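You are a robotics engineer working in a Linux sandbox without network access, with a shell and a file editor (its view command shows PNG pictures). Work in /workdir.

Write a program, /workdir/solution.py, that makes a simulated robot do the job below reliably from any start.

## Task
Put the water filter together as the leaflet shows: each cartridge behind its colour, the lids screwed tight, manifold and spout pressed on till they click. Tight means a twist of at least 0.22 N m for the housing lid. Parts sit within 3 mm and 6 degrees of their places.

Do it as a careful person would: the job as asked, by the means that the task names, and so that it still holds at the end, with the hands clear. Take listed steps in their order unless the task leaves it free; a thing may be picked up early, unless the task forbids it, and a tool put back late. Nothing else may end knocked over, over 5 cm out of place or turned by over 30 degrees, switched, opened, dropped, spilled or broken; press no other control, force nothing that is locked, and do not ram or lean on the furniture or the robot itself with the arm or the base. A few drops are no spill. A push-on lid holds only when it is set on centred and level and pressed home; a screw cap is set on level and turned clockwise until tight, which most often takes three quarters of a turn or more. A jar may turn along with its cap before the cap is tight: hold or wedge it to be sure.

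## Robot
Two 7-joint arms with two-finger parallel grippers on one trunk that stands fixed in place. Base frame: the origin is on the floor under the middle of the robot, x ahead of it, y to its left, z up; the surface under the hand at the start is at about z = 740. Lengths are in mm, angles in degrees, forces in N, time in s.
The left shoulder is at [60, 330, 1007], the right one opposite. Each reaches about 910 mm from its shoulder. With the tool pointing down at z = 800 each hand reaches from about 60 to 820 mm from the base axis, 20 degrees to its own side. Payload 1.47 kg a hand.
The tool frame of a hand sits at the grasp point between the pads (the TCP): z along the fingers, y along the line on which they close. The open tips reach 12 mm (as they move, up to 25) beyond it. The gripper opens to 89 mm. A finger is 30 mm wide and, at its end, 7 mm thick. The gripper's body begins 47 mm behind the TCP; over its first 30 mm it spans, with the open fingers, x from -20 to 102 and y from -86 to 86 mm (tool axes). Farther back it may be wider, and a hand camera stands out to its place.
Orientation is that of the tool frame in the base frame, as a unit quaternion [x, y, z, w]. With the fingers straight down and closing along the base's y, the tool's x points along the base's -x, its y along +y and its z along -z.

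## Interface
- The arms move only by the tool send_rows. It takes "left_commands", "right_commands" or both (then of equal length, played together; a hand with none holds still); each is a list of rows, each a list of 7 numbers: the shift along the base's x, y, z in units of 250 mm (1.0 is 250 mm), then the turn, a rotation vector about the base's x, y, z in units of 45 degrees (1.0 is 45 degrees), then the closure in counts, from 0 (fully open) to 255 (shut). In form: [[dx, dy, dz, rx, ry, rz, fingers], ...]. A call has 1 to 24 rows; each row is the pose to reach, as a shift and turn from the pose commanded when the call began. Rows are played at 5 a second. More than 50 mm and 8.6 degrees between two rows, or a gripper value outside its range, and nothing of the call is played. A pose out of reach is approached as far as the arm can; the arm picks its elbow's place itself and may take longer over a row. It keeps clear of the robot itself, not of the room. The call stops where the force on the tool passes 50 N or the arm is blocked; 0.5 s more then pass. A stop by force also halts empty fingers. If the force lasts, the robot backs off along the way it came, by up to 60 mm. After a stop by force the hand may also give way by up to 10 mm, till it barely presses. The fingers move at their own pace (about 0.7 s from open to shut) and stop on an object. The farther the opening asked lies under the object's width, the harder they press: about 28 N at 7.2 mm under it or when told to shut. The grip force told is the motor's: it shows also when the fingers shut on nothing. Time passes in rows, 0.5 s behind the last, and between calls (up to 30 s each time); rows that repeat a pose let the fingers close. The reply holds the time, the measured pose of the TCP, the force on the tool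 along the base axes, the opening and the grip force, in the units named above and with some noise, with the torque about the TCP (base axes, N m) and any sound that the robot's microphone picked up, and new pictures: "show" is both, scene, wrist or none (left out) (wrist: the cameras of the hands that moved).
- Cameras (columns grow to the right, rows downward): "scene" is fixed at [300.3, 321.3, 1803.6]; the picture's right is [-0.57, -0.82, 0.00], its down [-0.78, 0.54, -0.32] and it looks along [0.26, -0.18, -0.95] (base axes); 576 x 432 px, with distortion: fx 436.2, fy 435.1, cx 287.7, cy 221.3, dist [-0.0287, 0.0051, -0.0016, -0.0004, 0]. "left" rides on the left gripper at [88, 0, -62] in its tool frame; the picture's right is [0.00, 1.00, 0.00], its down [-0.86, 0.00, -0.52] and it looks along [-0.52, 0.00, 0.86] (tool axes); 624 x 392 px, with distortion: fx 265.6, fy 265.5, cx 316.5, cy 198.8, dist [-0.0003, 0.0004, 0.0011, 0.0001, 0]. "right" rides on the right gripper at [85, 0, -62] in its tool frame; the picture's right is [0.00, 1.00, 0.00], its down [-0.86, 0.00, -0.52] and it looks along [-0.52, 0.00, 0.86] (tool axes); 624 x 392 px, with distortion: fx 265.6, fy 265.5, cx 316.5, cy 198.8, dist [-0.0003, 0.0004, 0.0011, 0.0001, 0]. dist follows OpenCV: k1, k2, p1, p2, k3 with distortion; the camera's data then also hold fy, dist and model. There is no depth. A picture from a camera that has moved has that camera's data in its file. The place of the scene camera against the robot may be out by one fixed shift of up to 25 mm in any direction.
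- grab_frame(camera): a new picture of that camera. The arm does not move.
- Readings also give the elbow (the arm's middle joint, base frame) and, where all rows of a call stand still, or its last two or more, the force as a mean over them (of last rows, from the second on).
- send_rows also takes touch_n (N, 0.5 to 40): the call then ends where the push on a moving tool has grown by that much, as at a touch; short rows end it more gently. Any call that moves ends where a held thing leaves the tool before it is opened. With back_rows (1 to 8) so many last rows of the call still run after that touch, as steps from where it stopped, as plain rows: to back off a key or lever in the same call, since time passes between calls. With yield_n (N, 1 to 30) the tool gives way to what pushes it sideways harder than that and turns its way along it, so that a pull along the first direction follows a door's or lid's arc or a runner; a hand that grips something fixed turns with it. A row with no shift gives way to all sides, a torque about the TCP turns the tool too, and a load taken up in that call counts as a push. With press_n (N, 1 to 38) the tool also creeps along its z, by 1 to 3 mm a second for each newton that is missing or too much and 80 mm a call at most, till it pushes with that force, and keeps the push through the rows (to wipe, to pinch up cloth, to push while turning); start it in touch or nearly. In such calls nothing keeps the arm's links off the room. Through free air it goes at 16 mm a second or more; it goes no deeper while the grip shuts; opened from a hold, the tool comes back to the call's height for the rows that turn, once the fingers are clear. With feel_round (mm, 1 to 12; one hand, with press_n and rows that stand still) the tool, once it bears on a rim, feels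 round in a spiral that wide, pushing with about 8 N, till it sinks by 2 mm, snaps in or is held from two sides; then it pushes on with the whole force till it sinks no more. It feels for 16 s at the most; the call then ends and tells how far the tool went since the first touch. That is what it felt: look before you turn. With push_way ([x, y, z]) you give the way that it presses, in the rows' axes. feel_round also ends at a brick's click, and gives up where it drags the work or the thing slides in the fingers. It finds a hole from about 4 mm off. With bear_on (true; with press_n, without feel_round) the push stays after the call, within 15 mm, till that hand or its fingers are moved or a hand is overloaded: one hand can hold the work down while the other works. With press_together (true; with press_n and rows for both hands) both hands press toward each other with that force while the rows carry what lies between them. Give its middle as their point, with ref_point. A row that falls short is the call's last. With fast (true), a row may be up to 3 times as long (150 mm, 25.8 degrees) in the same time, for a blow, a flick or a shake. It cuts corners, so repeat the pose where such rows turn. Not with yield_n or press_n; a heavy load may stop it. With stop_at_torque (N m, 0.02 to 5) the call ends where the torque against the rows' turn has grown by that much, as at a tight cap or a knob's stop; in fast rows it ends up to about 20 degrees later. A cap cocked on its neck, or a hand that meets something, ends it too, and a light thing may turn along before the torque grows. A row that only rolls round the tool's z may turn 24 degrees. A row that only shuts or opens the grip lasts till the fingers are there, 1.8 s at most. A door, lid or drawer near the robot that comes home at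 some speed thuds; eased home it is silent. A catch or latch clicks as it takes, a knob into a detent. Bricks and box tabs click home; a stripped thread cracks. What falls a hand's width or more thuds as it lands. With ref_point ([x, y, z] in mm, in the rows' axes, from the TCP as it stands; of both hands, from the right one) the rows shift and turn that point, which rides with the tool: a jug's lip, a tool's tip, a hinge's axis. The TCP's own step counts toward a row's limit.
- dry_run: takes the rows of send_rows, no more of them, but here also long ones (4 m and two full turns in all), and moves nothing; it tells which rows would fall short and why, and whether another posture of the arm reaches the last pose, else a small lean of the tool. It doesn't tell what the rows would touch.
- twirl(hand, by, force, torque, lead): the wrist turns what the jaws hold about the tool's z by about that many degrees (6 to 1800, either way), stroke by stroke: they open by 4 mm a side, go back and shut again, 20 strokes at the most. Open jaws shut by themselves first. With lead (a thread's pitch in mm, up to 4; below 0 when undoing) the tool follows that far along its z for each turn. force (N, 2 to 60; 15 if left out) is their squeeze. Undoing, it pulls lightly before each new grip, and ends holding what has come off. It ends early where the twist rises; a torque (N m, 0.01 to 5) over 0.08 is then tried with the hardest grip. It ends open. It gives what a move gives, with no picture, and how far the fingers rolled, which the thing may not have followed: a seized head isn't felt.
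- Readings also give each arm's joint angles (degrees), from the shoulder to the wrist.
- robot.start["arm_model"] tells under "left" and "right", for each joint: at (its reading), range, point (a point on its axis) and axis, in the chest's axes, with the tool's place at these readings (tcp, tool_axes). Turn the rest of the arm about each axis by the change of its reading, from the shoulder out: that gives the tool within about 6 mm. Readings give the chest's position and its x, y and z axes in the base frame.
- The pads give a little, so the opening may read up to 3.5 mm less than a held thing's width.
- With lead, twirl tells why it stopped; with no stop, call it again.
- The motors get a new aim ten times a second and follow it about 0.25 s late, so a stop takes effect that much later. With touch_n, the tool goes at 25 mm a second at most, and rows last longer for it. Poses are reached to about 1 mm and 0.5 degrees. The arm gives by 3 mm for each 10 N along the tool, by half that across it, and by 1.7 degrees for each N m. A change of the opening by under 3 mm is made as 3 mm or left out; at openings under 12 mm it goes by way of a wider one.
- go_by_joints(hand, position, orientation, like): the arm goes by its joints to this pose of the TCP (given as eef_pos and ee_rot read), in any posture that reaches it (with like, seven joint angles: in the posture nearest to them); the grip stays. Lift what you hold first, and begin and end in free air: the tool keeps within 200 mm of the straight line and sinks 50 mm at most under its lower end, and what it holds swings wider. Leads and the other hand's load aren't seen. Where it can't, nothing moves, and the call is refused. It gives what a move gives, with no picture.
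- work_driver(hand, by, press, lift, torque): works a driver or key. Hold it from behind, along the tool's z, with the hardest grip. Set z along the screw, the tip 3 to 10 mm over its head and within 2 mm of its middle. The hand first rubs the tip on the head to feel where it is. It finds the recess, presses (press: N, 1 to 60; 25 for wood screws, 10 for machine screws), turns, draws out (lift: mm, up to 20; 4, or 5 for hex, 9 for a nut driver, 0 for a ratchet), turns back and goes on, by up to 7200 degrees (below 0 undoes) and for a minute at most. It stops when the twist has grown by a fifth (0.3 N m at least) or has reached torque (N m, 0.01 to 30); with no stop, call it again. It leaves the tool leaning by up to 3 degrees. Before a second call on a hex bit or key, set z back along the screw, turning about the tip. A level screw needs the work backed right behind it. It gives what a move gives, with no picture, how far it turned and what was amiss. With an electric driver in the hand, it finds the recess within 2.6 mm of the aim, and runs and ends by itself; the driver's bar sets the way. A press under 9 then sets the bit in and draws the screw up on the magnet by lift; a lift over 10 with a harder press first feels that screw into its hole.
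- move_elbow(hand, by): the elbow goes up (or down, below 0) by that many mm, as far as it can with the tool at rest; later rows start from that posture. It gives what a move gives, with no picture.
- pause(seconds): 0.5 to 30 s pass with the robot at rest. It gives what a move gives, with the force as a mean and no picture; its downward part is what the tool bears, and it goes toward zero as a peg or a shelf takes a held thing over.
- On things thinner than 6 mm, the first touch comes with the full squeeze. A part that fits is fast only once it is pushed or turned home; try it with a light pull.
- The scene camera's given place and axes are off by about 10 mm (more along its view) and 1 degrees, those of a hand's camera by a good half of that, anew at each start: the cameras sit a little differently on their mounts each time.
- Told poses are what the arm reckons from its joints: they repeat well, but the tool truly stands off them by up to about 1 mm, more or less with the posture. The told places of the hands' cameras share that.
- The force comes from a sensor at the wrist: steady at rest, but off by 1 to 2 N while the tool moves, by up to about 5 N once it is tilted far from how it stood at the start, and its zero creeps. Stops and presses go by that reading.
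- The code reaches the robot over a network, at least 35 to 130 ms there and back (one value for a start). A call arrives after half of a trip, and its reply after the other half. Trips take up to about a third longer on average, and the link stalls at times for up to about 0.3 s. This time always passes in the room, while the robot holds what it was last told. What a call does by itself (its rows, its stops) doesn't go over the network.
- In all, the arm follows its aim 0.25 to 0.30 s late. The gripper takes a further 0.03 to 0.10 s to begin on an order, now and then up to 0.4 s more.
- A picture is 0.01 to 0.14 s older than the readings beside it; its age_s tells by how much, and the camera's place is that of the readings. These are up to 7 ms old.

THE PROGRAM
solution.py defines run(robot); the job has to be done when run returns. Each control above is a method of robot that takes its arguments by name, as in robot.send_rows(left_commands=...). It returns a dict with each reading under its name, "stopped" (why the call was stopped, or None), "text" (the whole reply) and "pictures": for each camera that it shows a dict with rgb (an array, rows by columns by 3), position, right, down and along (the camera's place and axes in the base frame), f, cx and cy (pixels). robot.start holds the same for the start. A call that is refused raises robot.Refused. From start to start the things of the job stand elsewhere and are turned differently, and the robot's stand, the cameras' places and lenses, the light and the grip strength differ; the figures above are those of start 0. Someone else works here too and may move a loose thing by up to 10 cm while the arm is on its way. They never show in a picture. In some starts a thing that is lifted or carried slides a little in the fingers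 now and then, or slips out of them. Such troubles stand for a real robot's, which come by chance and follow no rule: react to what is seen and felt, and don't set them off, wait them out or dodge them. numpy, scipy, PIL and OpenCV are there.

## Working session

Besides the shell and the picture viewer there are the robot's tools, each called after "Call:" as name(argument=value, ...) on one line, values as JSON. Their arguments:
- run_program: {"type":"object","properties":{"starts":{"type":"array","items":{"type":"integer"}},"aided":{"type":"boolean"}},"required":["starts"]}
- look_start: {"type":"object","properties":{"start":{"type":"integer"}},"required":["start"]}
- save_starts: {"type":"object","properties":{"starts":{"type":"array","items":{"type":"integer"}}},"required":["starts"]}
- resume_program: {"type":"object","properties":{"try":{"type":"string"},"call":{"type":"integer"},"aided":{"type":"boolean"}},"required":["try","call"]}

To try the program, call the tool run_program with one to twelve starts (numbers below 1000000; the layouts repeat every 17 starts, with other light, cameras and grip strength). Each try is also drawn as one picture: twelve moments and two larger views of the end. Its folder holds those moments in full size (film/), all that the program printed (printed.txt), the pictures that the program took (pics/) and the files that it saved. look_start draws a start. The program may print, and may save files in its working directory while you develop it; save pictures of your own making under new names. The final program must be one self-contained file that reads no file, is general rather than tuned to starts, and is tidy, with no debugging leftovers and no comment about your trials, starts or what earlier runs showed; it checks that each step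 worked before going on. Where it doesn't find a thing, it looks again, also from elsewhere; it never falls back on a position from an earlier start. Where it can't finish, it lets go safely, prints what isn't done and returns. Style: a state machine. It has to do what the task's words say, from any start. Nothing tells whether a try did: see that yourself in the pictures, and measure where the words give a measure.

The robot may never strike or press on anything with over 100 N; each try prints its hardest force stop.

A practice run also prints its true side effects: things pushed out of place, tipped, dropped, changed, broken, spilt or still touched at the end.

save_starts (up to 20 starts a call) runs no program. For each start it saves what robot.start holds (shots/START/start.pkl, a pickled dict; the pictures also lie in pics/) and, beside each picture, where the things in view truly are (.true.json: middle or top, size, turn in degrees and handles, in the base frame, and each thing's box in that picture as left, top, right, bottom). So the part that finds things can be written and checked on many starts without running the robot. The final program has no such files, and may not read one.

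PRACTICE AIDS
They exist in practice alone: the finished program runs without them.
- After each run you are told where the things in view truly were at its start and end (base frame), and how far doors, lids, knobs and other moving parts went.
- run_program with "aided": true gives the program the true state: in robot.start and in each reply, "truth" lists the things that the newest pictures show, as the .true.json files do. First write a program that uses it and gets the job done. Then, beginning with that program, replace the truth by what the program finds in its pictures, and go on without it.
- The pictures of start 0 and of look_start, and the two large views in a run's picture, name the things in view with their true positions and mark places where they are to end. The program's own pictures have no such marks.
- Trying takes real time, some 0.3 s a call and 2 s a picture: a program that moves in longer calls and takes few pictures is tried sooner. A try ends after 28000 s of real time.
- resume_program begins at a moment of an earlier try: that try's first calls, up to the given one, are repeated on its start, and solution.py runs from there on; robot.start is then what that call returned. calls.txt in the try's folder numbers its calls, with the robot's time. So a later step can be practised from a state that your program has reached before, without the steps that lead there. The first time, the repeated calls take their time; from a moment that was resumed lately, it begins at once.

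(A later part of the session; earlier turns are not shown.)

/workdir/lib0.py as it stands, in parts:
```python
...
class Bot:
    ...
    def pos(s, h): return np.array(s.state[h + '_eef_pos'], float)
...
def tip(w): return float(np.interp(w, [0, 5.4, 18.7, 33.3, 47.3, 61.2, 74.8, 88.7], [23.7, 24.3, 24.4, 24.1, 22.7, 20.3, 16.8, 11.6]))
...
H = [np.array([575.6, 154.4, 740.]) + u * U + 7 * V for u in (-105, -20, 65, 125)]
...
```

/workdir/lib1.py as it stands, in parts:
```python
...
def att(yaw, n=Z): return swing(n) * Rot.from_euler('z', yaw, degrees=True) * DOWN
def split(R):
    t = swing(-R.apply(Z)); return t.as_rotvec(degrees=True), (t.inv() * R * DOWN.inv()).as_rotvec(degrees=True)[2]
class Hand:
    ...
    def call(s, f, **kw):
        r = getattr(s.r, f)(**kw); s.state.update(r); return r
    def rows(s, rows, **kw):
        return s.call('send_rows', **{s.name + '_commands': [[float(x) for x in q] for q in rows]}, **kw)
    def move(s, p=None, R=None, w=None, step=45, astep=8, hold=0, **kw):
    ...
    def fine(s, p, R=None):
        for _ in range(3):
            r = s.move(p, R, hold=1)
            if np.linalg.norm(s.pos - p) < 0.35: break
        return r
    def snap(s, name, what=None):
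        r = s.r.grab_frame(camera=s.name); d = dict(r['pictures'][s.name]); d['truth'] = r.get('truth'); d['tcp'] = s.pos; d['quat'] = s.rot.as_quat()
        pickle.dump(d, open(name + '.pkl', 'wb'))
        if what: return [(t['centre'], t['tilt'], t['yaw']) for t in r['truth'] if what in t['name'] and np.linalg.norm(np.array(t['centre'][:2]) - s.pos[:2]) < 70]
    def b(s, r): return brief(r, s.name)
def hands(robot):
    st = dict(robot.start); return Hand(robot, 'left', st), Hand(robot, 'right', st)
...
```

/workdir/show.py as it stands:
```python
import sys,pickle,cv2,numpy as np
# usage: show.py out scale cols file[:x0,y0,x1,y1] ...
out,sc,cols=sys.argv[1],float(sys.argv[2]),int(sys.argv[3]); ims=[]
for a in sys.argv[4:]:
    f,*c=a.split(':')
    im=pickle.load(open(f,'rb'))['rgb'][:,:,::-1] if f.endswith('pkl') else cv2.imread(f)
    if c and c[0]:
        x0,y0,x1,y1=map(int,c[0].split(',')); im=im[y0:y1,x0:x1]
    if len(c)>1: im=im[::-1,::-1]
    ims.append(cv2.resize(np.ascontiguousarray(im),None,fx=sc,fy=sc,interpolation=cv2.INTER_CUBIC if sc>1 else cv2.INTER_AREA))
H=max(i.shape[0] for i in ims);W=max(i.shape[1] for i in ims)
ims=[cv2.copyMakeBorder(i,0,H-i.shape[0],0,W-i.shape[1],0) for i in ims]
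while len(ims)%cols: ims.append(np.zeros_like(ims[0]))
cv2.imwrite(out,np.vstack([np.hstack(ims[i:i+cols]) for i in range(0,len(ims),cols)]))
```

Call:
resume_program(try="009_start0", call=101, aided=true)

```text
start 0: the program ran to its end; ended at 304 s after 60 calls; force stops 0; side effects: none; picture: runs/011_start0/film.png
truly, at the start (base frame, mm): water filter base middle [575.0, 155.0, 817.0], turned -92.0 degrees; sediment cartridge middle [714.0, 459.0, 796.0], turned 179.0 degrees; sealing ring middle [535.0, 516.0, 753.0], turned -47.0 degrees; carbon cartridge middle [695.0, 377.0, 796.0], turned -90.0 degrees; sealing ring middle [491.0, 352.0, 754.0], turned 102.0 degrees; mineral cartridge middle [698.0, 625.0, 790.0], turned -11.0 degrees; sealing ring middle [600.0, 359.0, 753.0], turned -48.0 degrees; housing lid middle [560.0, -77.0, 772.0], turned -90.0 degrees; housing lid middle [560.0, -160.0, 772.0], turned -90.0 degrees; housing lid middle [560.0, -243.0, 772.0], turned -90.0 degrees; pipe manifold middle [650.0, -160.0, 767.0], turned -90.0 degrees; swivel spout middle [725.0, -156.0, 795.0], turned -180.0 degrees; filter lid tray middle [635.0, -160.0, 758.0], turned -90.0 degrees; water filter leaflet middle [892.0, 156.0, 873.0], turned -90.0 degrees
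truly, at the end (base frame, mm): water filter base middle [575.0, 155.0, 817.0], turned -92.0 degrees; sealing ring middle [535.0, 516.0, 753.0], turned -47.0 degrees; carbon cartridge middle [584.0, 176.0, 820.0], turned -120.0 degrees; sealing ring middle [491.0, 352.0, 754.0], turned 102.0 degrees; mineral cartridge middle [581.0, 89.0, 820.0], turned -55.0 degrees; sealing ring middle [581.0, 91.0, 847.0], turned 58.0 degrees; housing lid middle [588.0, 260.0, 872.0], turned 2.0 degrees; housing lid middle [584.0, 175.0, 868.0], turned -64.0 degrees; housing lid middle [560.0, -243.0, 772.0], turned -90.0 degrees; pipe manifold middle [650.0, -160.0, 767.0], turned -90.0 degrees; swivel spout middle [725.0, -156.0, 795.0], turned -180.0 degrees; water filter leaflet middle [892.0, 156.0, 873.0], turned -90.0 degrees; cartridge tray middle [635.0, 460.0, 748.0], turned -90.0 degrees; filter lid tray middle [635.0, -160.0, 758.0], turned -90.0 degrees
grip [559.7,-76.9,775.4] [0.2,-0.3,0.1] [0.06,0.03,0.01] 56.1 27.8 None 
[([587.0, 259.0, 902.0], 0, -70.0)] [21.2, 15.4, -14.6, 108.7, 4.2, 56.2, 115.1]
down 847.8 [587.7,259.3,877.0] [0.5,-0.2,0.8] [0.02,0.11,0.0] 56.1 28.1 stopped in row 6 (l [([588.0, 259.0, 874.0], 0, -70.0)]
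0 -94 [587.6,259.3,876.7] [-2.4,0.5,5.3] [-0.02,0.1,0.03] 56.1 28.2 None 
1 -118 [587.5,259.4,876.5] [-2.4,0.4,5.0] [0.05,0.11,0.05] 56.1 27.9 None 
2 -142 [587.5,259.5,876.0] [-2.5,0.1,4.8] [-0.01,0.1,0.03] 56.1 27.7 None 
3 -166 [587.5,259.6,875.8] [-2.5,0.3,5.2] [0.0,0.07,0.02] 56.1 27.9 None 
4 170 [587.5,259.7,875.6] [-2.3,0.7,5.2] [0.03,0.11,0.04] 56.1 27.2 None 
5 146 [587.3,259.6,875.7] [-1.9,0.8,6.3] [0.06,0.16,0.03] 56.1 27.7 None 
6 122 [587.5,259.7,875.5] [-1.9,1.2,6.6] [0.01,0.16,0.03] 56.1 27.9 None 
7 98 [587.6,259.7,875.3] [-1.6,1.5,6.8] [-0.01,0.19,0.03] 56.1 28.0 None 
8 74 [587.7,259.7,875.2] [-1.1,1.0,4.8] [0.08,0.03,0.03] 56.1 27.6 None 
9 50 [587.8,259.6,875.1] [-0.7,1.6,4.9] [-0.05,0.11,0.03] 56.1 27.9 None 
10 26 [587.8,259.5,874.9] [-1.6,1.2,6.6] [0.04,0.14,0.03] 56.1 27.8 None 
11 2 [587.8,259.4,874.7] [-1.7,1.2,6.7] [-0.01,0.15,0.03] 56.1 28.5 None 
[([588.0, 259.0, 872.0], 0, 2.0)] []
SHORT [ 560. -160.  960.] [ 560.3 -151.1  959.7] [44.4, 62.8, -2.7, 21.3, 2.5, 95.7, 127.8]
grip [560.1,-160.0,776.1] [0.4,-0.7,2.2] [0.12,0.05,-0.02] 55.8 28.1 None 
[([584.0, 175.0, 900.0], 0, -64.0)] [27.7, 18.4, -12.7, 104.4, 5.1, 57.9, 123.2]
down 848.4 [584.4,174.8,877.6] [0.1,-0.3,0.7] [0.09,0.0,-0.02] 55.8 27.2 stopped in row 6 ( [([584.0, 175.0, 874.0], 0, -64.0)]
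[584.4,174.8,871.7] [0.2,-0.2,-0.1] [0.03,0.02,0.0] 69.7 0.0 None fingers rolled: 720.0 | strokes: 5 301.0
[([584.0, 175.0, 868.0], 0, -64.0)] [([575.0, 155.0, 817.0], 0, -92.0)]
```

```bash
cd /workdir; R=$(ls -d runs/* | tail -1); echo $R; head -5 $R/printed.txt; python3 show.py tmp/a.png 1 3 $(for k in 0 1; do for s in a b c; do echo $R/l${k}_$s.pkl::r; done; done)
```

```text
runs/011_start0
grip [559.7,-76.9,775.4] [0.2,-0.3,0.1] [0.06,0.03,0.01] 56.1 27.8 None 
[([587.0, 259.0, 902.0], 0, -70.0)] [21.2, 15.4, -14.6, 108.7, 4.2, 56.2, 115.1]
down 847.8 [587.7,259.3,877.0] [0.5,-0.2,0.8] [0.02,0.11,0.0] 56.1 28.1 stopped in row 6 (l [([588.0, 259.0, 874.0], 0, -70.0)]
0 -94 [587.6,259.3,876.7] [-2.4,0.5,5.3] [-0.02,0.1,0.03] 56.1 28.2 None 
1 -118 [587.5,259.4,876.5] [-2.4,0.4,5.0] [0.05,0.11,0.05] 56.1 27.9 None 
```

View /workdir/tmp/a.png

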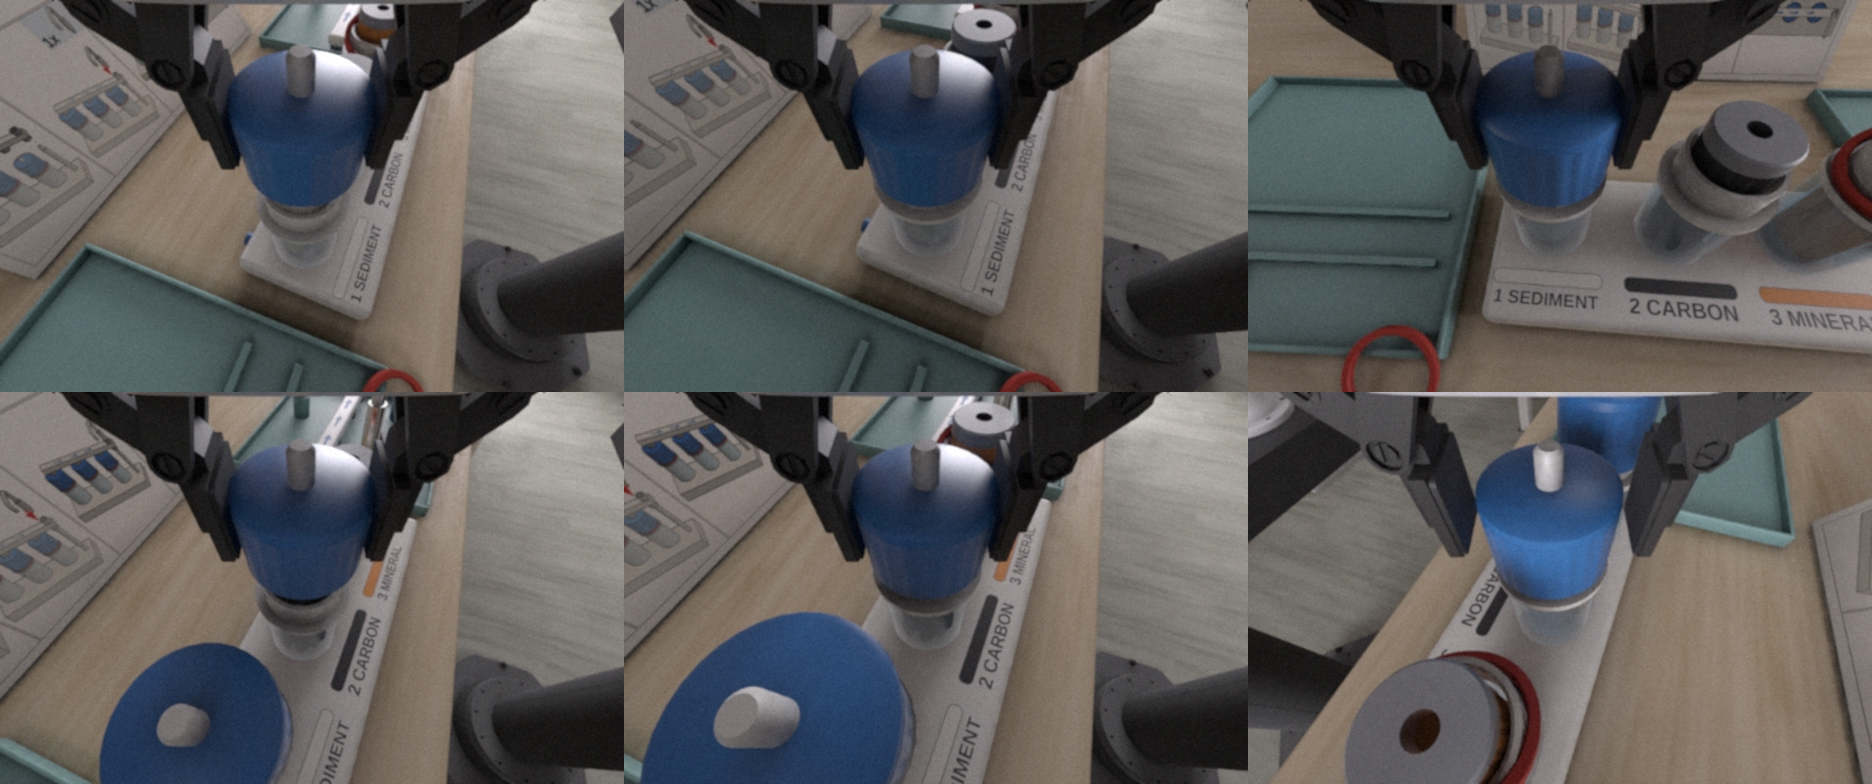

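```bash
cd /workdir; tail -1 runs/011_start0/calls.txt; cat > solution.py <<'EOF'
import sys; sys.path.insert(0, '/workdir')
from lib1 import *
def run(robot):
    L, Rh = hands(robot); gz = 8 + tip(56)
    for k, z in ((1, 841.7), (0, 845.5)):
        P = H[k] + [1, 0.3, 0]
        L.move(P + Z * 200, att(200), w=68); L.fine(P + Z * (z - 740 + gz))
        r = L.call('twirl', hand='left', by=900, force=25, torque=0.3, lead=3); print(L.b(r), r['time'])
        print(L.snap(f'l{k}_c', 'lid'), L.snap(f'l{k}_c', 'base'))
        r = L.move(w=0, hold=4); print(L.b(r), split(L.rot)[1])
        r = L.rows([[0, 0, 0, 0, 0, -1 * j / 45, 255] for j in range(1, 21)], stop_at_torque=0.28); print(round(split(L.rot)[1], 1), L.b(r), L.snap(f'l{k}_d', 'lid'), L.snap(f'l{k}_d', 'base'))
        L.move(w=68, hold=3); L.move(L.pos + Z * 80)
    L.move([480, 420, 1000], att(60))
    L = Rh; k = 2; c = np.array([560, -243, 746.])
    L.move([c[0], c[1], 960], att(-90), w=76); L.move(c + Z * 80); L.fine(c + Z * gz)
    r = L.move(w=0, hold=4); print('grip', L.b(r))
    L.move(c + Z * 70); L.move([c[0], c[1] + 20, 960]); P = H[k]
    L.move(P + Z * 220, att(-90)); L.fine(P + Z * (135 + gz))
    for f in (4, 12, 25):
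        r = L.move(P + Z * (100 + gz), step=2, touch_n=f); print('down', (L.pos[2] - gz).round(1), L.b(r)[:80], L.snap(f'l{k}_b', 'lid'), L.snap(f'l{k}_b', 'ring'))
    r = L.call('twirl', hand='right', by=1000, force=25, torque=0.3, lead=3); print(L.b(r), r['time'])
    print(L.snap(f'l{k}_c', 'lid'), L.snap(f'l{k}_c', 'ring'))
    L.move(L.pos + Z * 80)
EOF
```

```text
161 304.0 s send_rows
```

Call:
resume_program(try="011_start0", call=161, aided=true)

```text
start 0: the program ran to its end; ended at 491 s after 52 calls; force stops 0; side effects: wf lid2 is still touched; picture: runs/012_start0/film.png
truly, at the start (base frame, mm): water filter base middle [575.0, 155.0, 817.0], turned -92.0 degrees; sediment cartridge middle [714.0, 459.0, 796.0], turned 179.0 degrees; sealing ring middle [535.0, 516.0, 753.0], turned -47.0 degrees; carbon cartridge middle [695.0, 377.0, 796.0], turned -90.0 degrees; sealing ring middle [491.0, 352.0, 754.0], turned 102.0 degrees; mineral cartridge middle [698.0, 625.0, 790.0], turned -11.0 degrees; sealing ring middle [600.0, 359.0, 753.0], turned -48.0 degrees; housing lid middle [560.0, -77.0, 772.0], turned -90.0 degrees; housing lid middle [560.0, -160.0, 772.0], turned -90.0 degrees; housing lid middle [560.0, -243.0, 772.0], turned -90.0 degrees; pipe manifold middle [650.0, -160.0, 767.0], turned -90.0 degrees; swivel spout middle [725.0, -156.0, 795.0], turned -180.0 degrees; filter lid tray middle [635.0, -160.0, 758.0], turned -90.0 degrees; water filter leaflet middle [892.0, 156.0, 873.0], turned -90.0 degrees
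truly, at the end (base frame, mm): water filter base middle [584.0, 136.0, 866.0], turned -95.0 degrees; sediment cartridge middle [600.0, 238.0, 839.0], turned 151.0 degrees; sealing ring middle [535.0, 516.0, 753.0], turned -47.0 degrees; carbon cartridge middle [593.0, 157.0, 865.0], turned -126.0 degrees; sealing ring middle [491.0, 352.0, 754.0], turned 102.0 degrees; mineral cartridge middle [586.0, 76.0, 890.0], turned -57.0 degrees; sealing ring middle [583.0, 81.0, 907.0], turned 61.0 degrees; housing lid middle [591.0, 251.0, 882.0], turned 112.0 degrees; housing lid middle [584.0, 171.0, 908.0], turned 116.0 degrees; housing lid middle [577.0, 90.0, 934.0], turned 86.0 degrees; pipe manifold middle [650.0, -160.0, 767.0], turned -90.0 degrees; cartridge tray middle [635.0, 460.0, 748.0], turned -90.0 degrees; filter lid tray middle [635.0, -160.0, 758.0], turned -90.0 degrees; water filter leaflet middle [892.0, 156.0, 873.0], turned -90.0 degrees
[584.0,175.0,870.0] [0.2,-0.3,0.0] [0.05,0.02,0.0] 69.7 0.0 the twist at the wrist rose to the torque asked for fingers rolled: 187.0 | strokes: 3 327.7
[([584.0, 175.0, 866.0], 0, 118.0)] [([574.0, 155.0, 817.0], 0, -93.0)]
[584.0,175.0,870.1] [0.3,-0.1,0.0] [0.02,0.05,0.0] 55.8 28.2 None  63.75563295950476
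62.9 [584.0,175.0,870.1] [0.4,-0.3,0.0] [0.06,0.04,-0.18] 55.8 27.5 stopped in row 3 (left hand): the torque grew by the amount asked; the  [([584.0, 175.0, 866.0], 0, 117.0)] [([574.0, 155.0, 817.0], 0, -93.0)]
[588.3,259.9,870.6] [0.0,-0.2,0.2] [0.03,0.0,0.0] 68.7 0.0 the twist at the wrist rose to the torque asked for fingers rolled: 605.0 | strokes: 6 391.1
[([589.0, 260.0, 867.0], 0, 114.0)] []
[588.2,259.9,870.7] [0.1,-0.3,0.2] [0.05,0.02,0.0] 56.1 27.4 None  115.16310010071388
114.2 [588.2,259.9,870.7] [0.1,-0.4,-0.1] [0.07,0.01,-0.16] 56.1 27.5 stopped in row 3 (left hand): the torque grew by the amount asked; the  [([589.0, 260.0, 867.0], 0, 113.0)] []
grip [560.3,-242.5,775.5] [-0.1,-0.2,0.3] [0.01,-0.03,0.0] 56.1 27.7 None 
down 847.9 [578.5,90.0,877.1] [-1.7,0.8,0.9] [-0.01,0.05,0.03] 56.1 27.7 stopped in row 16  [([579.0, 90.0, 874.0], 0, -89.0)] [([580.0, 90.0, 837.0], 0, 63.0)]
down 847.9 [578.5,89.9,877.1] [-2.4,1.1,1.1] [-0.01,0.05,0.04] 56.1 28.3 stopped in row 5 ( [([579.0, 90.0, 874.0], 0, -89.0)] [([580.0, 90.0, 837.0], 0, 63.0)]
down 847.9 [578.5,89.9,877.1] [-9.0,-2.4,12.0] [-0.17,0.21,0.01] 56.1 27.6 None  [([579.0, 90.0, 874.0], 0, -89.0)] [([580.0, 90.0, 837.0], 0, 63.0)]
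[579.0,88.9,871.9] [0.2,-0.4,0.3] [0.04,0.03,0.01] 70.0 0.1 the twist at the wrist rose to the torque asked for fingers rolled: 895.0 | strokes: 7 488.4
[([579.0, 90.0, 866.0], 0, 87.0)] [([579.0, 90.0, 837.0], 0, 62.0)]
```

```bash
cd /workdir && ls && cat lib1.py && cat solution.py
```

```text
__pycache__
ba.py
fit0.py
geo.py
lib0.py
lib1.py
main0.py
pics
runs
shots
show.py
solution.py
start0
t.py
tmp
import numpy as np, cv2, math, pickle, os
from scipy.spatial.transform import Rotation as Rot
from lib0 import brief, cnt, tip, H, U, V, Z
DOWN = Rot.from_quat([0, 1, 0, 0])
def swing(n):
    n = np.array(n, float) / np.linalg.norm(n); ax = np.cross(Z, n); s = np.linalg.norm(ax)
    return Rot.from_rotvec(ax / max(s, 1e-9) * math.atan2(s, n[2]))
def att(yaw, n=Z): return swing(n) * Rot.from_euler('z', yaw, degrees=True) * DOWN
def split(R):
    t = swing(-R.apply(Z)); return t.as_rotvec(degrees=True), (t.inv() * R * DOWN.inv()).as_rotvec(degrees=True)[2]
class Hand:
    def __init__(s, robot, name, state):
        s.r, s.name, s.state = robot, name, state; s.side = 1 if name == 'left' else -1; s.grip = 0
        s.sh = np.array([60, 330 * s.side, 1007.])
    pos = property(lambda s: np.array(s.state[s.name + '_eef_pos'], float))
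    rot = property(lambda s: Rot.from_quat(s.state[s.name + '_ee_rot']))
    joints = property(lambda s: s.state[s.name + '_joint angles'])
    def az(s, p): return math.degrees(math.atan2(p[1] - s.sh[1], p[0] - s.sh[0]))
    def call(s, f, **kw):
        r = getattr(s.r, f)(**kw); s.state.update(r); return r
    def rows(s, rows, **kw):
        return s.call('send_rows', **{s.name + '_commands': [[float(x) for x in q] for q in rows]}, **kw)
    def move(s, p=None, R=None, w=None, step=45, astep=8, hold=0, **kw):
        p0, R0 = s.pos, s.rot
        p = p0 if p is None else np.array(p, float)
        if w is not None: s.grip = min(255, max(0, cnt(w)))
        t0, y0 = split(R0); t1, y1 = t0, y0
        if R is not None:
            t1, y1 = split(R)
            tw0 = s.side * (y0 - s.az(p0)); tw0 += 360 * round((s.joints[6] + 165 - tw0) / 360)
            tw1 = (s.side * (y1 - s.az(p)) + 10) % 360 - 10
            y1 = y0 + s.side * (tw1 - tw0) + s.az(p) - s.az(p0)
        n = max(1, int(math.ceil(max(np.linalg.norm(p - p0) / step, (np.linalg.norm(t1 - t0) + abs(y1 - y0)) / astep))))
        way = [(p0 + (p - p0) * f, Rot.from_rotvec(t0 + (t1 - t0) * f, degrees=True) * Rot.from_euler('z', y0 + (y1 - y0) * f, degrees=True) * DOWN) for f in np.arange(1, n + 1) / n]
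        way += [way[-1]] * hold
        while way:
            part, way = way[:21], way[21:]
            r = s.rows([list((q - p0) / 250) + list((Q * R0.inv()).as_rotvec(degrees=True) / 45) + [s.grip] for q, Q in part], **kw)
            p0, R0 = part[-1]
            if r['stopped']:
                if 'touch_n' not in kw: print('STOP', r['stopped'][:150])
                break
        if 'out of reach' in r['text']: print('SHORT', p, s.pos, s.joints)
        return r
    def fine(s, p, R=None):
        for _ in range(3):
            r = s.move(p, R, hold=1)
            if np.linalg.norm(s.pos - p) < 0.35: break
        return r
    def snap(s, name, what=None):
        r = s.r.grab_frame(camera=s.name); d = dict(r['pictures'][s.name]); d['truth'] = r.get('truth'); d['tcp'] = s.pos; d['quat'] = s.rot.as_quat()
        pickle.dump(d, open(name + '.pkl', 'wb'))
        if what: return [(t['centre'], t['tilt'], t['yaw']) for t in r['truth'] if what in t['name'] and np.linalg.norm(np.array(t['centre'][:2]) - s.pos[:2]) < 70]
    def b(s, r): return brief(r, s.name)
def hands(robot):
    st = dict(robot.start); return Hand(robot, 'left', st), Hand(robot, 'right', st)
from scipy.optimize import least_squares
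NOM = Rot.from_matrix(np.array([[0,1,0],[-0.856,0,-0.517],[-0.517,0,0.856]]).T).as_matrix()
def tproj(X, c=(83.6,-1.6,-73), r=(-.4,-.05,.05)):
    Y = (X - c) @ (NOM @ Rot.from_rotvec(r, degrees=True).as_matrix()); return Y[:, :2] / Y[:, 2:] * 265.55 + [316.5, 198.8]
def held_ring(name, sgn):
    a = pickle.load(open(name + '.pkl', 'rb'))['rgb'].astype(float)
    m = (a[...,0]>1.7*a[...,1])&(a[...,0]>30)&(a[...,1]<1.35*a[...,2]); t = np.linspace(0, 2*np.pi, 121)
    ring = lambda x: x[:3] + Rot.from_rotvec([x[3], x[4], 0], degrees=True).apply(26*np.c_[np.cos(t), np.sin(t), 0*t])
    x0 = np.array([0, sgn*24, 21, 0, 0.]); yy, xx = np.nonzero(m); u = np.c_[xx, yy]
    u = u[np.linalg.norm(u[:, None] - tproj(ring(x0))[None], axis=2).min(1) < 25][::4]
    def res(x):
        q = tproj(ring(x)); tt = np.diff(q, axis=0); n = np.c_[-tt[:,1], tt[:,0]]/np.linalg.norm(tt, axis=1)[:,None]; q = (q[1:]+q[:-1])/2
        k = np.linalg.norm(u[:,None]-q[None], axis=2).argmin(1); return ((u-q[k])*n[k]).sum(1)
    return least_squares(res, x0).x
import sys; sys.path.insert(0, '/workdir')
from lib1 import *
def run(robot):
    L, Rh = hands(robot); gz = 8 + tip(56)
    for k, z in ((1, 841.7), (0, 845.5)):
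        P = H[k] + [1, 0.3, 0]
        L.move(P + Z * 200, att(200), w=68); L.fine(P + Z * (z - 740 + gz))
        r = L.call('twirl', hand='left', by=900, force=25, torque=0.3, lead=3); print(L.b(r), r['time'])
        print(L.snap(f'l{k}_c', 'lid'), L.snap(f'l{k}_c', 'base'))
        r = L.move(w=0, hold=4); print(L.b(r), split(L.rot)[1])
        r = L.rows([[0, 0, 0, 0, 0, -1 * j / 45, 255] for j in range(1, 21)], stop_at_torque=0.28); print(round(split(L.rot)[1], 1), L.b(r), L.snap(f'l{k}_d', 'lid'), L.snap(f'l{k}_d', 'base'))
        L.move(w=68, hold=3); L.move(L.pos + Z * 80)
    L.move([480, 420, 1000], att(60))
    L = Rh; k = 2; c = np.array([560, -243, 746.])
    L.move([c[0], c[1], 960], att(-90), w=76); L.move(c + Z * 80); L.fine(c + Z * gz)
    r = L.move(w=0, hold=4); print('grip', L.b(r))
    L.move(c + Z * 70); L.move([c[0], c[1] + 20, 960]); P = H[k]
    L.move(P + Z * 220, att(-90)); L.fine(P + Z * (135 + gz))
    for f in (4, 12, 25):
        r = L.move(P + Z * (100 + gz), step=2, touch_n=f); print('down', (L.pos[2] - gz).round(1), L.b(r)[:80], L.snap(f'l{k}_b', 'lid'), L.snap(f'l{k}_b', 'ring'))
    r = L.call('twirl', hand='right', by=1000, force=25, torque=0.3, lead=3); print(L.b(r), r['time'])
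    print(L.snap(f'l{k}_c', 'lid'), L.snap(f'l{k}_c', 'ring'))
    L.move(L.pos + Z * 80)
```

```bash
cd /workdir && cat lib0.py && cat fit0.py && cat geo.py && cat show.py && tail -20 runs/012_start0/calls.txt
```

```text
import numpy as np, cv2, math, pickle, os
from scipy.spatial.transform import Rotation as Rot

DOWN = Rot.from_quat([0, 1, 0, 0])
def down(yaw=0.0, pitch=0.0, roll=0.0):
    return Rot.from_euler('z', yaw, degrees=True) * Rot.from_euler('y', -pitch, degrees=True) * Rot.from_euler('x', roll, degrees=True) * DOWN

class Bot:
    def __init__(s, robot):
        s.r = robot; s.last = robot.start; s.grip = {'left': 0, 'right': 0}; s.n = 0
        s.state = dict(robot.start)
    def upd(s, r):
        s.last = r; s.state.update(r); return r
    def pos(s, h): return np.array(s.state[h + '_eef_pos'], float)
    def rot(s, h): return Rot.from_quat(s.state[h + '_ee_rot'])
    def move(s, h, p=None, R=None, grip=None, step=45, astep=8, hold=0, **kw):
        p0, R0 = s.pos(h), s.rot(h)
        p = p0 if p is None else np.array(p, float)
        R = R0 if R is None else R
        if grip is not None: s.grip[h] = grip
        d = p - p0; rv = (R * R0.inv()).as_rotvec(degrees=True)
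        n = max(1, int(math.ceil(max(np.linalg.norm(d) / step, np.linalg.norm(rv) / astep))))
        if n + hold > 24:
            f = 20 / n
            s.move(h, p0 + d * f, Rot.from_rotvec(rv * f, degrees=True) * R0, step=step * 1.01, astep=astep * 1.01)
            return s.move(h, p, R, step=step, astep=astep, hold=hold, **kw)
        rows = [list(d * k / n / 250) + list(rv * k / n / 45) + [s.grip[h]] for k in range(1, n + 1)]
        rows += [rows[-1]] * hold
        r = s.upd(s.r.send_rows(**{h + '_commands': [[float(x) for x in q] for q in rows]}, **kw))
        if r['stopped'] and 'touch_n' not in kw: print('STOP', h, r['stopped'][:150])
        return r
    def snap(s, cam, name):
        r = s.r.grab_frame(camera=cam)
        pic = r['pictures'][cam]
        d = dict(pic); d['truth'] = r.get('truth')
        if cam != 'scene':
            d['tcp'] = s.pos(cam); d['quat'] = s.rot(cam).as_quat()
        pickle.dump(d, open(name + '.pkl', 'wb'))
        return pic
def cam_pose(h, eye, R):
    return np.array(eye) - R.apply([88 if h == 'left' else 85, 0, -62])
def brief(r, h):
    extra = [l for l in r['text'].split('\n') if l.split(':')[0].split('_')[0] not in ('left', 'right', 'time', 'chest position', 'chest axes') and 'joints allow' not in l and not l.startswith('stopped')]
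    return ' '.join(str(r[h + k]).replace(' ', '') for k in ('_eef_pos', '_ft_force', '_ft_torque', '_opening', '_gripper_force')) + ' ' + str(r['stopped'])[:70] + ' ' + ' | '.join(extra)[:400]
def truth(b, name):
    r = b.r.grab_frame(camera='scene')
    return [(t['centre'], t['tilt'], t['yaw']) for t in r['truth'] if name in t['name']]
def cnt(w): return int(round((88.7 - w) / 0.347))
def tip(w): return float(np.interp(w, [0, 5.4, 18.7, 33.3, 47.3, 61.2, 74.8, 88.7], [23.7, 24.3, 24.4, 24.1, 22.7, 20.3, 16.8, 11.6]))
a = np.radians(-92.1); U = np.array([np.cos(a), np.sin(a), 0]); V = np.array([-np.sin(a), np.cos(a), 0]); Z = np.array([0, 0, 1.])
H = [np.array([575.6, 154.4, 740.]) + u * U + 7 * V for u in (-105, -20, 65, 125)]
def align(n, yaw):
    n = np.array(n, float); n /= np.linalg.norm(n); ax = np.cross([0, 0, 1], n); s = np.linalg.norm(ax)
    return Rot.from_rotvec(ax / max(s, 1e-9) * np.arcsin(s)) * down(yaw)
from geo import *
from scipy.ndimage import map_coordinates
def circle(c,r,n=48,a0=0,a1=360):
    t=np.radians(np.linspace(a0,a1,n,endpoint=False)); 
    return np.array(c)+r*np.c_[np.cos(t),np.sin(t),0*t], np.c_[-np.sin(t),np.cos(t),0*t]
def line(a,b,n=12):
    a,b=np.array(a,float),np.array(b,float); return np.linspace(a,b,n),np.tile((b-a)/np.linalg.norm(b-a),(n,1))
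def sides(c,r,z0,z1,eye,n=8):
    d=np.array(eye[:2])-c[:2]; D=np.linalg.norm(d); a=np.arctan2(d[1],d[0]); b=np.arccos(r/D)
    return cat([line([c[0]+r*np.cos(a+s*b),c[1]+r*np.sin(a+s*b),z0],[c[0]+r*np.cos(a+s*b),c[1]+r*np.sin(a+s*b),z1],n) for s in(-1,1)])
def cat(L): return np.vstack([l[0] for l in L]),np.vstack([l[1] for l in L])
def fit(model,x0,views,sig,reaches=(4,3,2,1.5,1.5),out=None,sc=4):
    x=np.array(x0,float)
    for p in views:
        if 'sm' not in p: p['sm']=cv2.GaussianBlur(p['rgb'].astype(np.float32),(0,0),0.6)
    for reach in reaches:
        obs=[]
        for p in views:
            X,T=model(x,p); uv=proj(p,X); t=proj(p,X+T*0.1)-uv; t/=np.linalg.norm(t,axis=1,keepdims=True); n=np.c_[-t[:,1],t[:,0]]
            s=np.arange(-reach-.5,reach+.51,0.25)
            q=uv[:,None]+s[None,:,None]*n[:,None]
            v=sum(cv2.remap(p['sm'],(q[...,0]+k*t[:,:1]).astype(np.float32),(q[...,1]+k*t[:,1:]).astype(np.float32),cv2.INTER_CUBIC) for k in(-1,0,1))/3
            g=np.linalg.norm(v[:,4:]-v[:,:-4],axis=2); s=s[2:-2]; k=g.argmax(1)
            ok=(k>0)&(k<len(s)-1)&(g.max(1)>4)&(uv[:,0]>3)&(uv[:,0]<620)&(uv[:,1]>3)&(uv[:,1]<388)
            obs.append((uv+s[k][:,None]*n,n,ok))
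        def res(y):
            return np.concatenate([((proj(p,model(y,p)[0])-e)*n).sum(1)[ok] for p,(e,n,ok) in zip(views,obs)]+[(y-x0)/np.array(sig)*0.3])
        x=least_squares(res,x,loss='cauchy',f_scale=0.4).x
    print('n',len(res(x)),'med',np.median(np.abs(res(x))).round(2),np.round(x,2).tolist())
    if out:
        ims=[]
        for p in views:
            uv=proj(p,model(x,p)[0]); lo=np.clip(uv.min(0)-12,0,[600,370]).astype(int); hi=np.clip(uv.max(0)+12,lo+10,[624,392]).astype(int)
            im=cv2.resize(np.clip(p['rgb'][lo[1]:hi[1],lo[0]:hi[0],::-1]*1.5,0,255).astype(np.uint8),None,fx=sc,fy=sc,interpolation=cv2.INTER_CUBIC)
            for u in uv: cv2.circle(im,tuple(int(k) for k in((u-lo+.5)*sc-.5)),1,(0,0,255),-1)
            ims.append(im[::-1,::-1])
        W=max(i.shape[1] for i in ims); H=max(i.shape[0] for i in ims)
        if W>H*1.3: cv2.imwrite(out,np.vstack([cv2.copyMakeBorder(i,0,0,0,W-i.shape[1],0) for i in ims]))
        else: cv2.imwrite(out,np.hstack([cv2.copyMakeBorder(i,0,H-i.shape[0],0,0,0) for i in ims]))
    return x
def place(M,O,yaw):
    R=Rot.from_euler('z',yaw,degrees=True).as_matrix(); return M[0]@R.T+O,M[1]@R.T
from ba import *
def view(f):
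    import os
    p=load(f); h='right' if 'right' in os.path.basename(f) else 'left'
    R,c=load(os.path.dirname(f)+f'/poses_{h}.pk')[f]; p['R'],p['c']=R,c; return p
def proj(p,X,s=1.0065):
    Y=(np.asarray(X,float)-p['c'])@p['R']; x,y=Y[...,0]/Y[...,2]*s,Y[...,1]/Y[...,2]*s
    k1,k2,p1,p2,_=p['dist']; r2=x*x+y*y; f=1+k1*r2+k2*r2*r2
    return np.stack([p['f']*(x*f+2*p1*x*y+p2*(r2+2*x*x))+p['cx'],p['fy']*(y*f+p1*(r2+2*y*y)+2*p2*x*y)+p['cy']],-1)
def rect(p,O,A,B,ar,br,sc=4,gain=1.6,grid=10):
    a=np.arange(ar[0],ar[1],1/sc); b=np.arange(br[1],br[0],-1/sc)
    X=np.array(O,float)+a[None,:,None]*np.array(A,float)+b[:,None,None]*np.array(B,float)
    uv=proj(p,X).astype(np.float32)
    im=cv2.remap(p['rgb'],uv[...,0],uv[...,1],cv2.INTER_CUBIC)[:,:,::-1]
    im=np.ascontiguousarray(np.clip(im*gain,0,255).astype(np.uint8))
    if grid:
      for t in range(int(np.ceil(ar[0]/grid)*grid),ar[1],grid):
        x=int((t-ar[0])*sc); cv2.putText(im,str(t),(x-10,10),0,0.35,(0,255,255),1)
        for w in range(int(np.ceil(br[0]/grid)*grid),br[1],grid):
            y=int((br[1]-w)*sc); cv2.drawMarker(im,(x,y),(0,0,255),cv2.MARKER_CROSS,5,1)
      for w in range(int(np.ceil(br[0]/grid)*grid),br[1],grid):
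        cv2.putText(im,str(w),(0,int((br[1]-w)*sc)+4),0,0.35,(0,255,255),1)
    return im
import sys,pickle,cv2,numpy as np
# usage: show.py out scale cols file[:x0,y0,x1,y1] ...
out,sc,cols=sys.argv[1],float(sys.argv[2]),int(sys.argv[3]); ims=[]
for a in sys.argv[4:]:
    f,*c=a.split(':')
    im=pickle.load(open(f,'rb'))['rgb'][:,:,::-1] if f.endswith('pkl') else cv2.imread(f)
    if c and c[0]:
        x0,y0,x1,y1=map(int,c[0].split(',')); im=im[y0:y1,x0:x1]
    if len(c)>1: im=im[::-1,::-1]
    ims.append(cv2.resize(np.ascontiguousarray(im),None,fx=sc,fy=sc,interpolation=cv2.INTER_CUBIC if sc>1 else cv2.INTER_AREA))
H=max(i.shape[0] for i in ims);W=max(i.shape[1] for i in ims)
ims=[cv2.copyMakeBorder(i,0,H-i.shape[0],0,W-i.shape[1],0) for i in ims]
while len(ims)%cols: ims.append(np.zeros_like(ims[0]))
cv2.imwrite(out,np.vstack([np.hstack(ims[i:i+cols]) for i in range(0,len(ims),cols)]))
194 408.7 s send_rows
195 409.6 s send_rows
196 411.9 s send_rows
197 414.9 s send_rows
198 417.0 s send_rows
199 418.1 s send_rows
200 419.2 s send_rows
201 423.0 s send_rows
202 423.1 s grab_frame
203 423.2 s grab_frame
204 425.1 s send_rows
205 425.3 s grab_frame
206 425.4 s grab_frame
207 427.1 s send_rows
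208 427.2 s grab_frame
209 427.4 s grab_frame
210 488.4 s twirl
211 488.6 s grab_frame
212 488.7 s grab_frame
213 491.3 s send_rows
```

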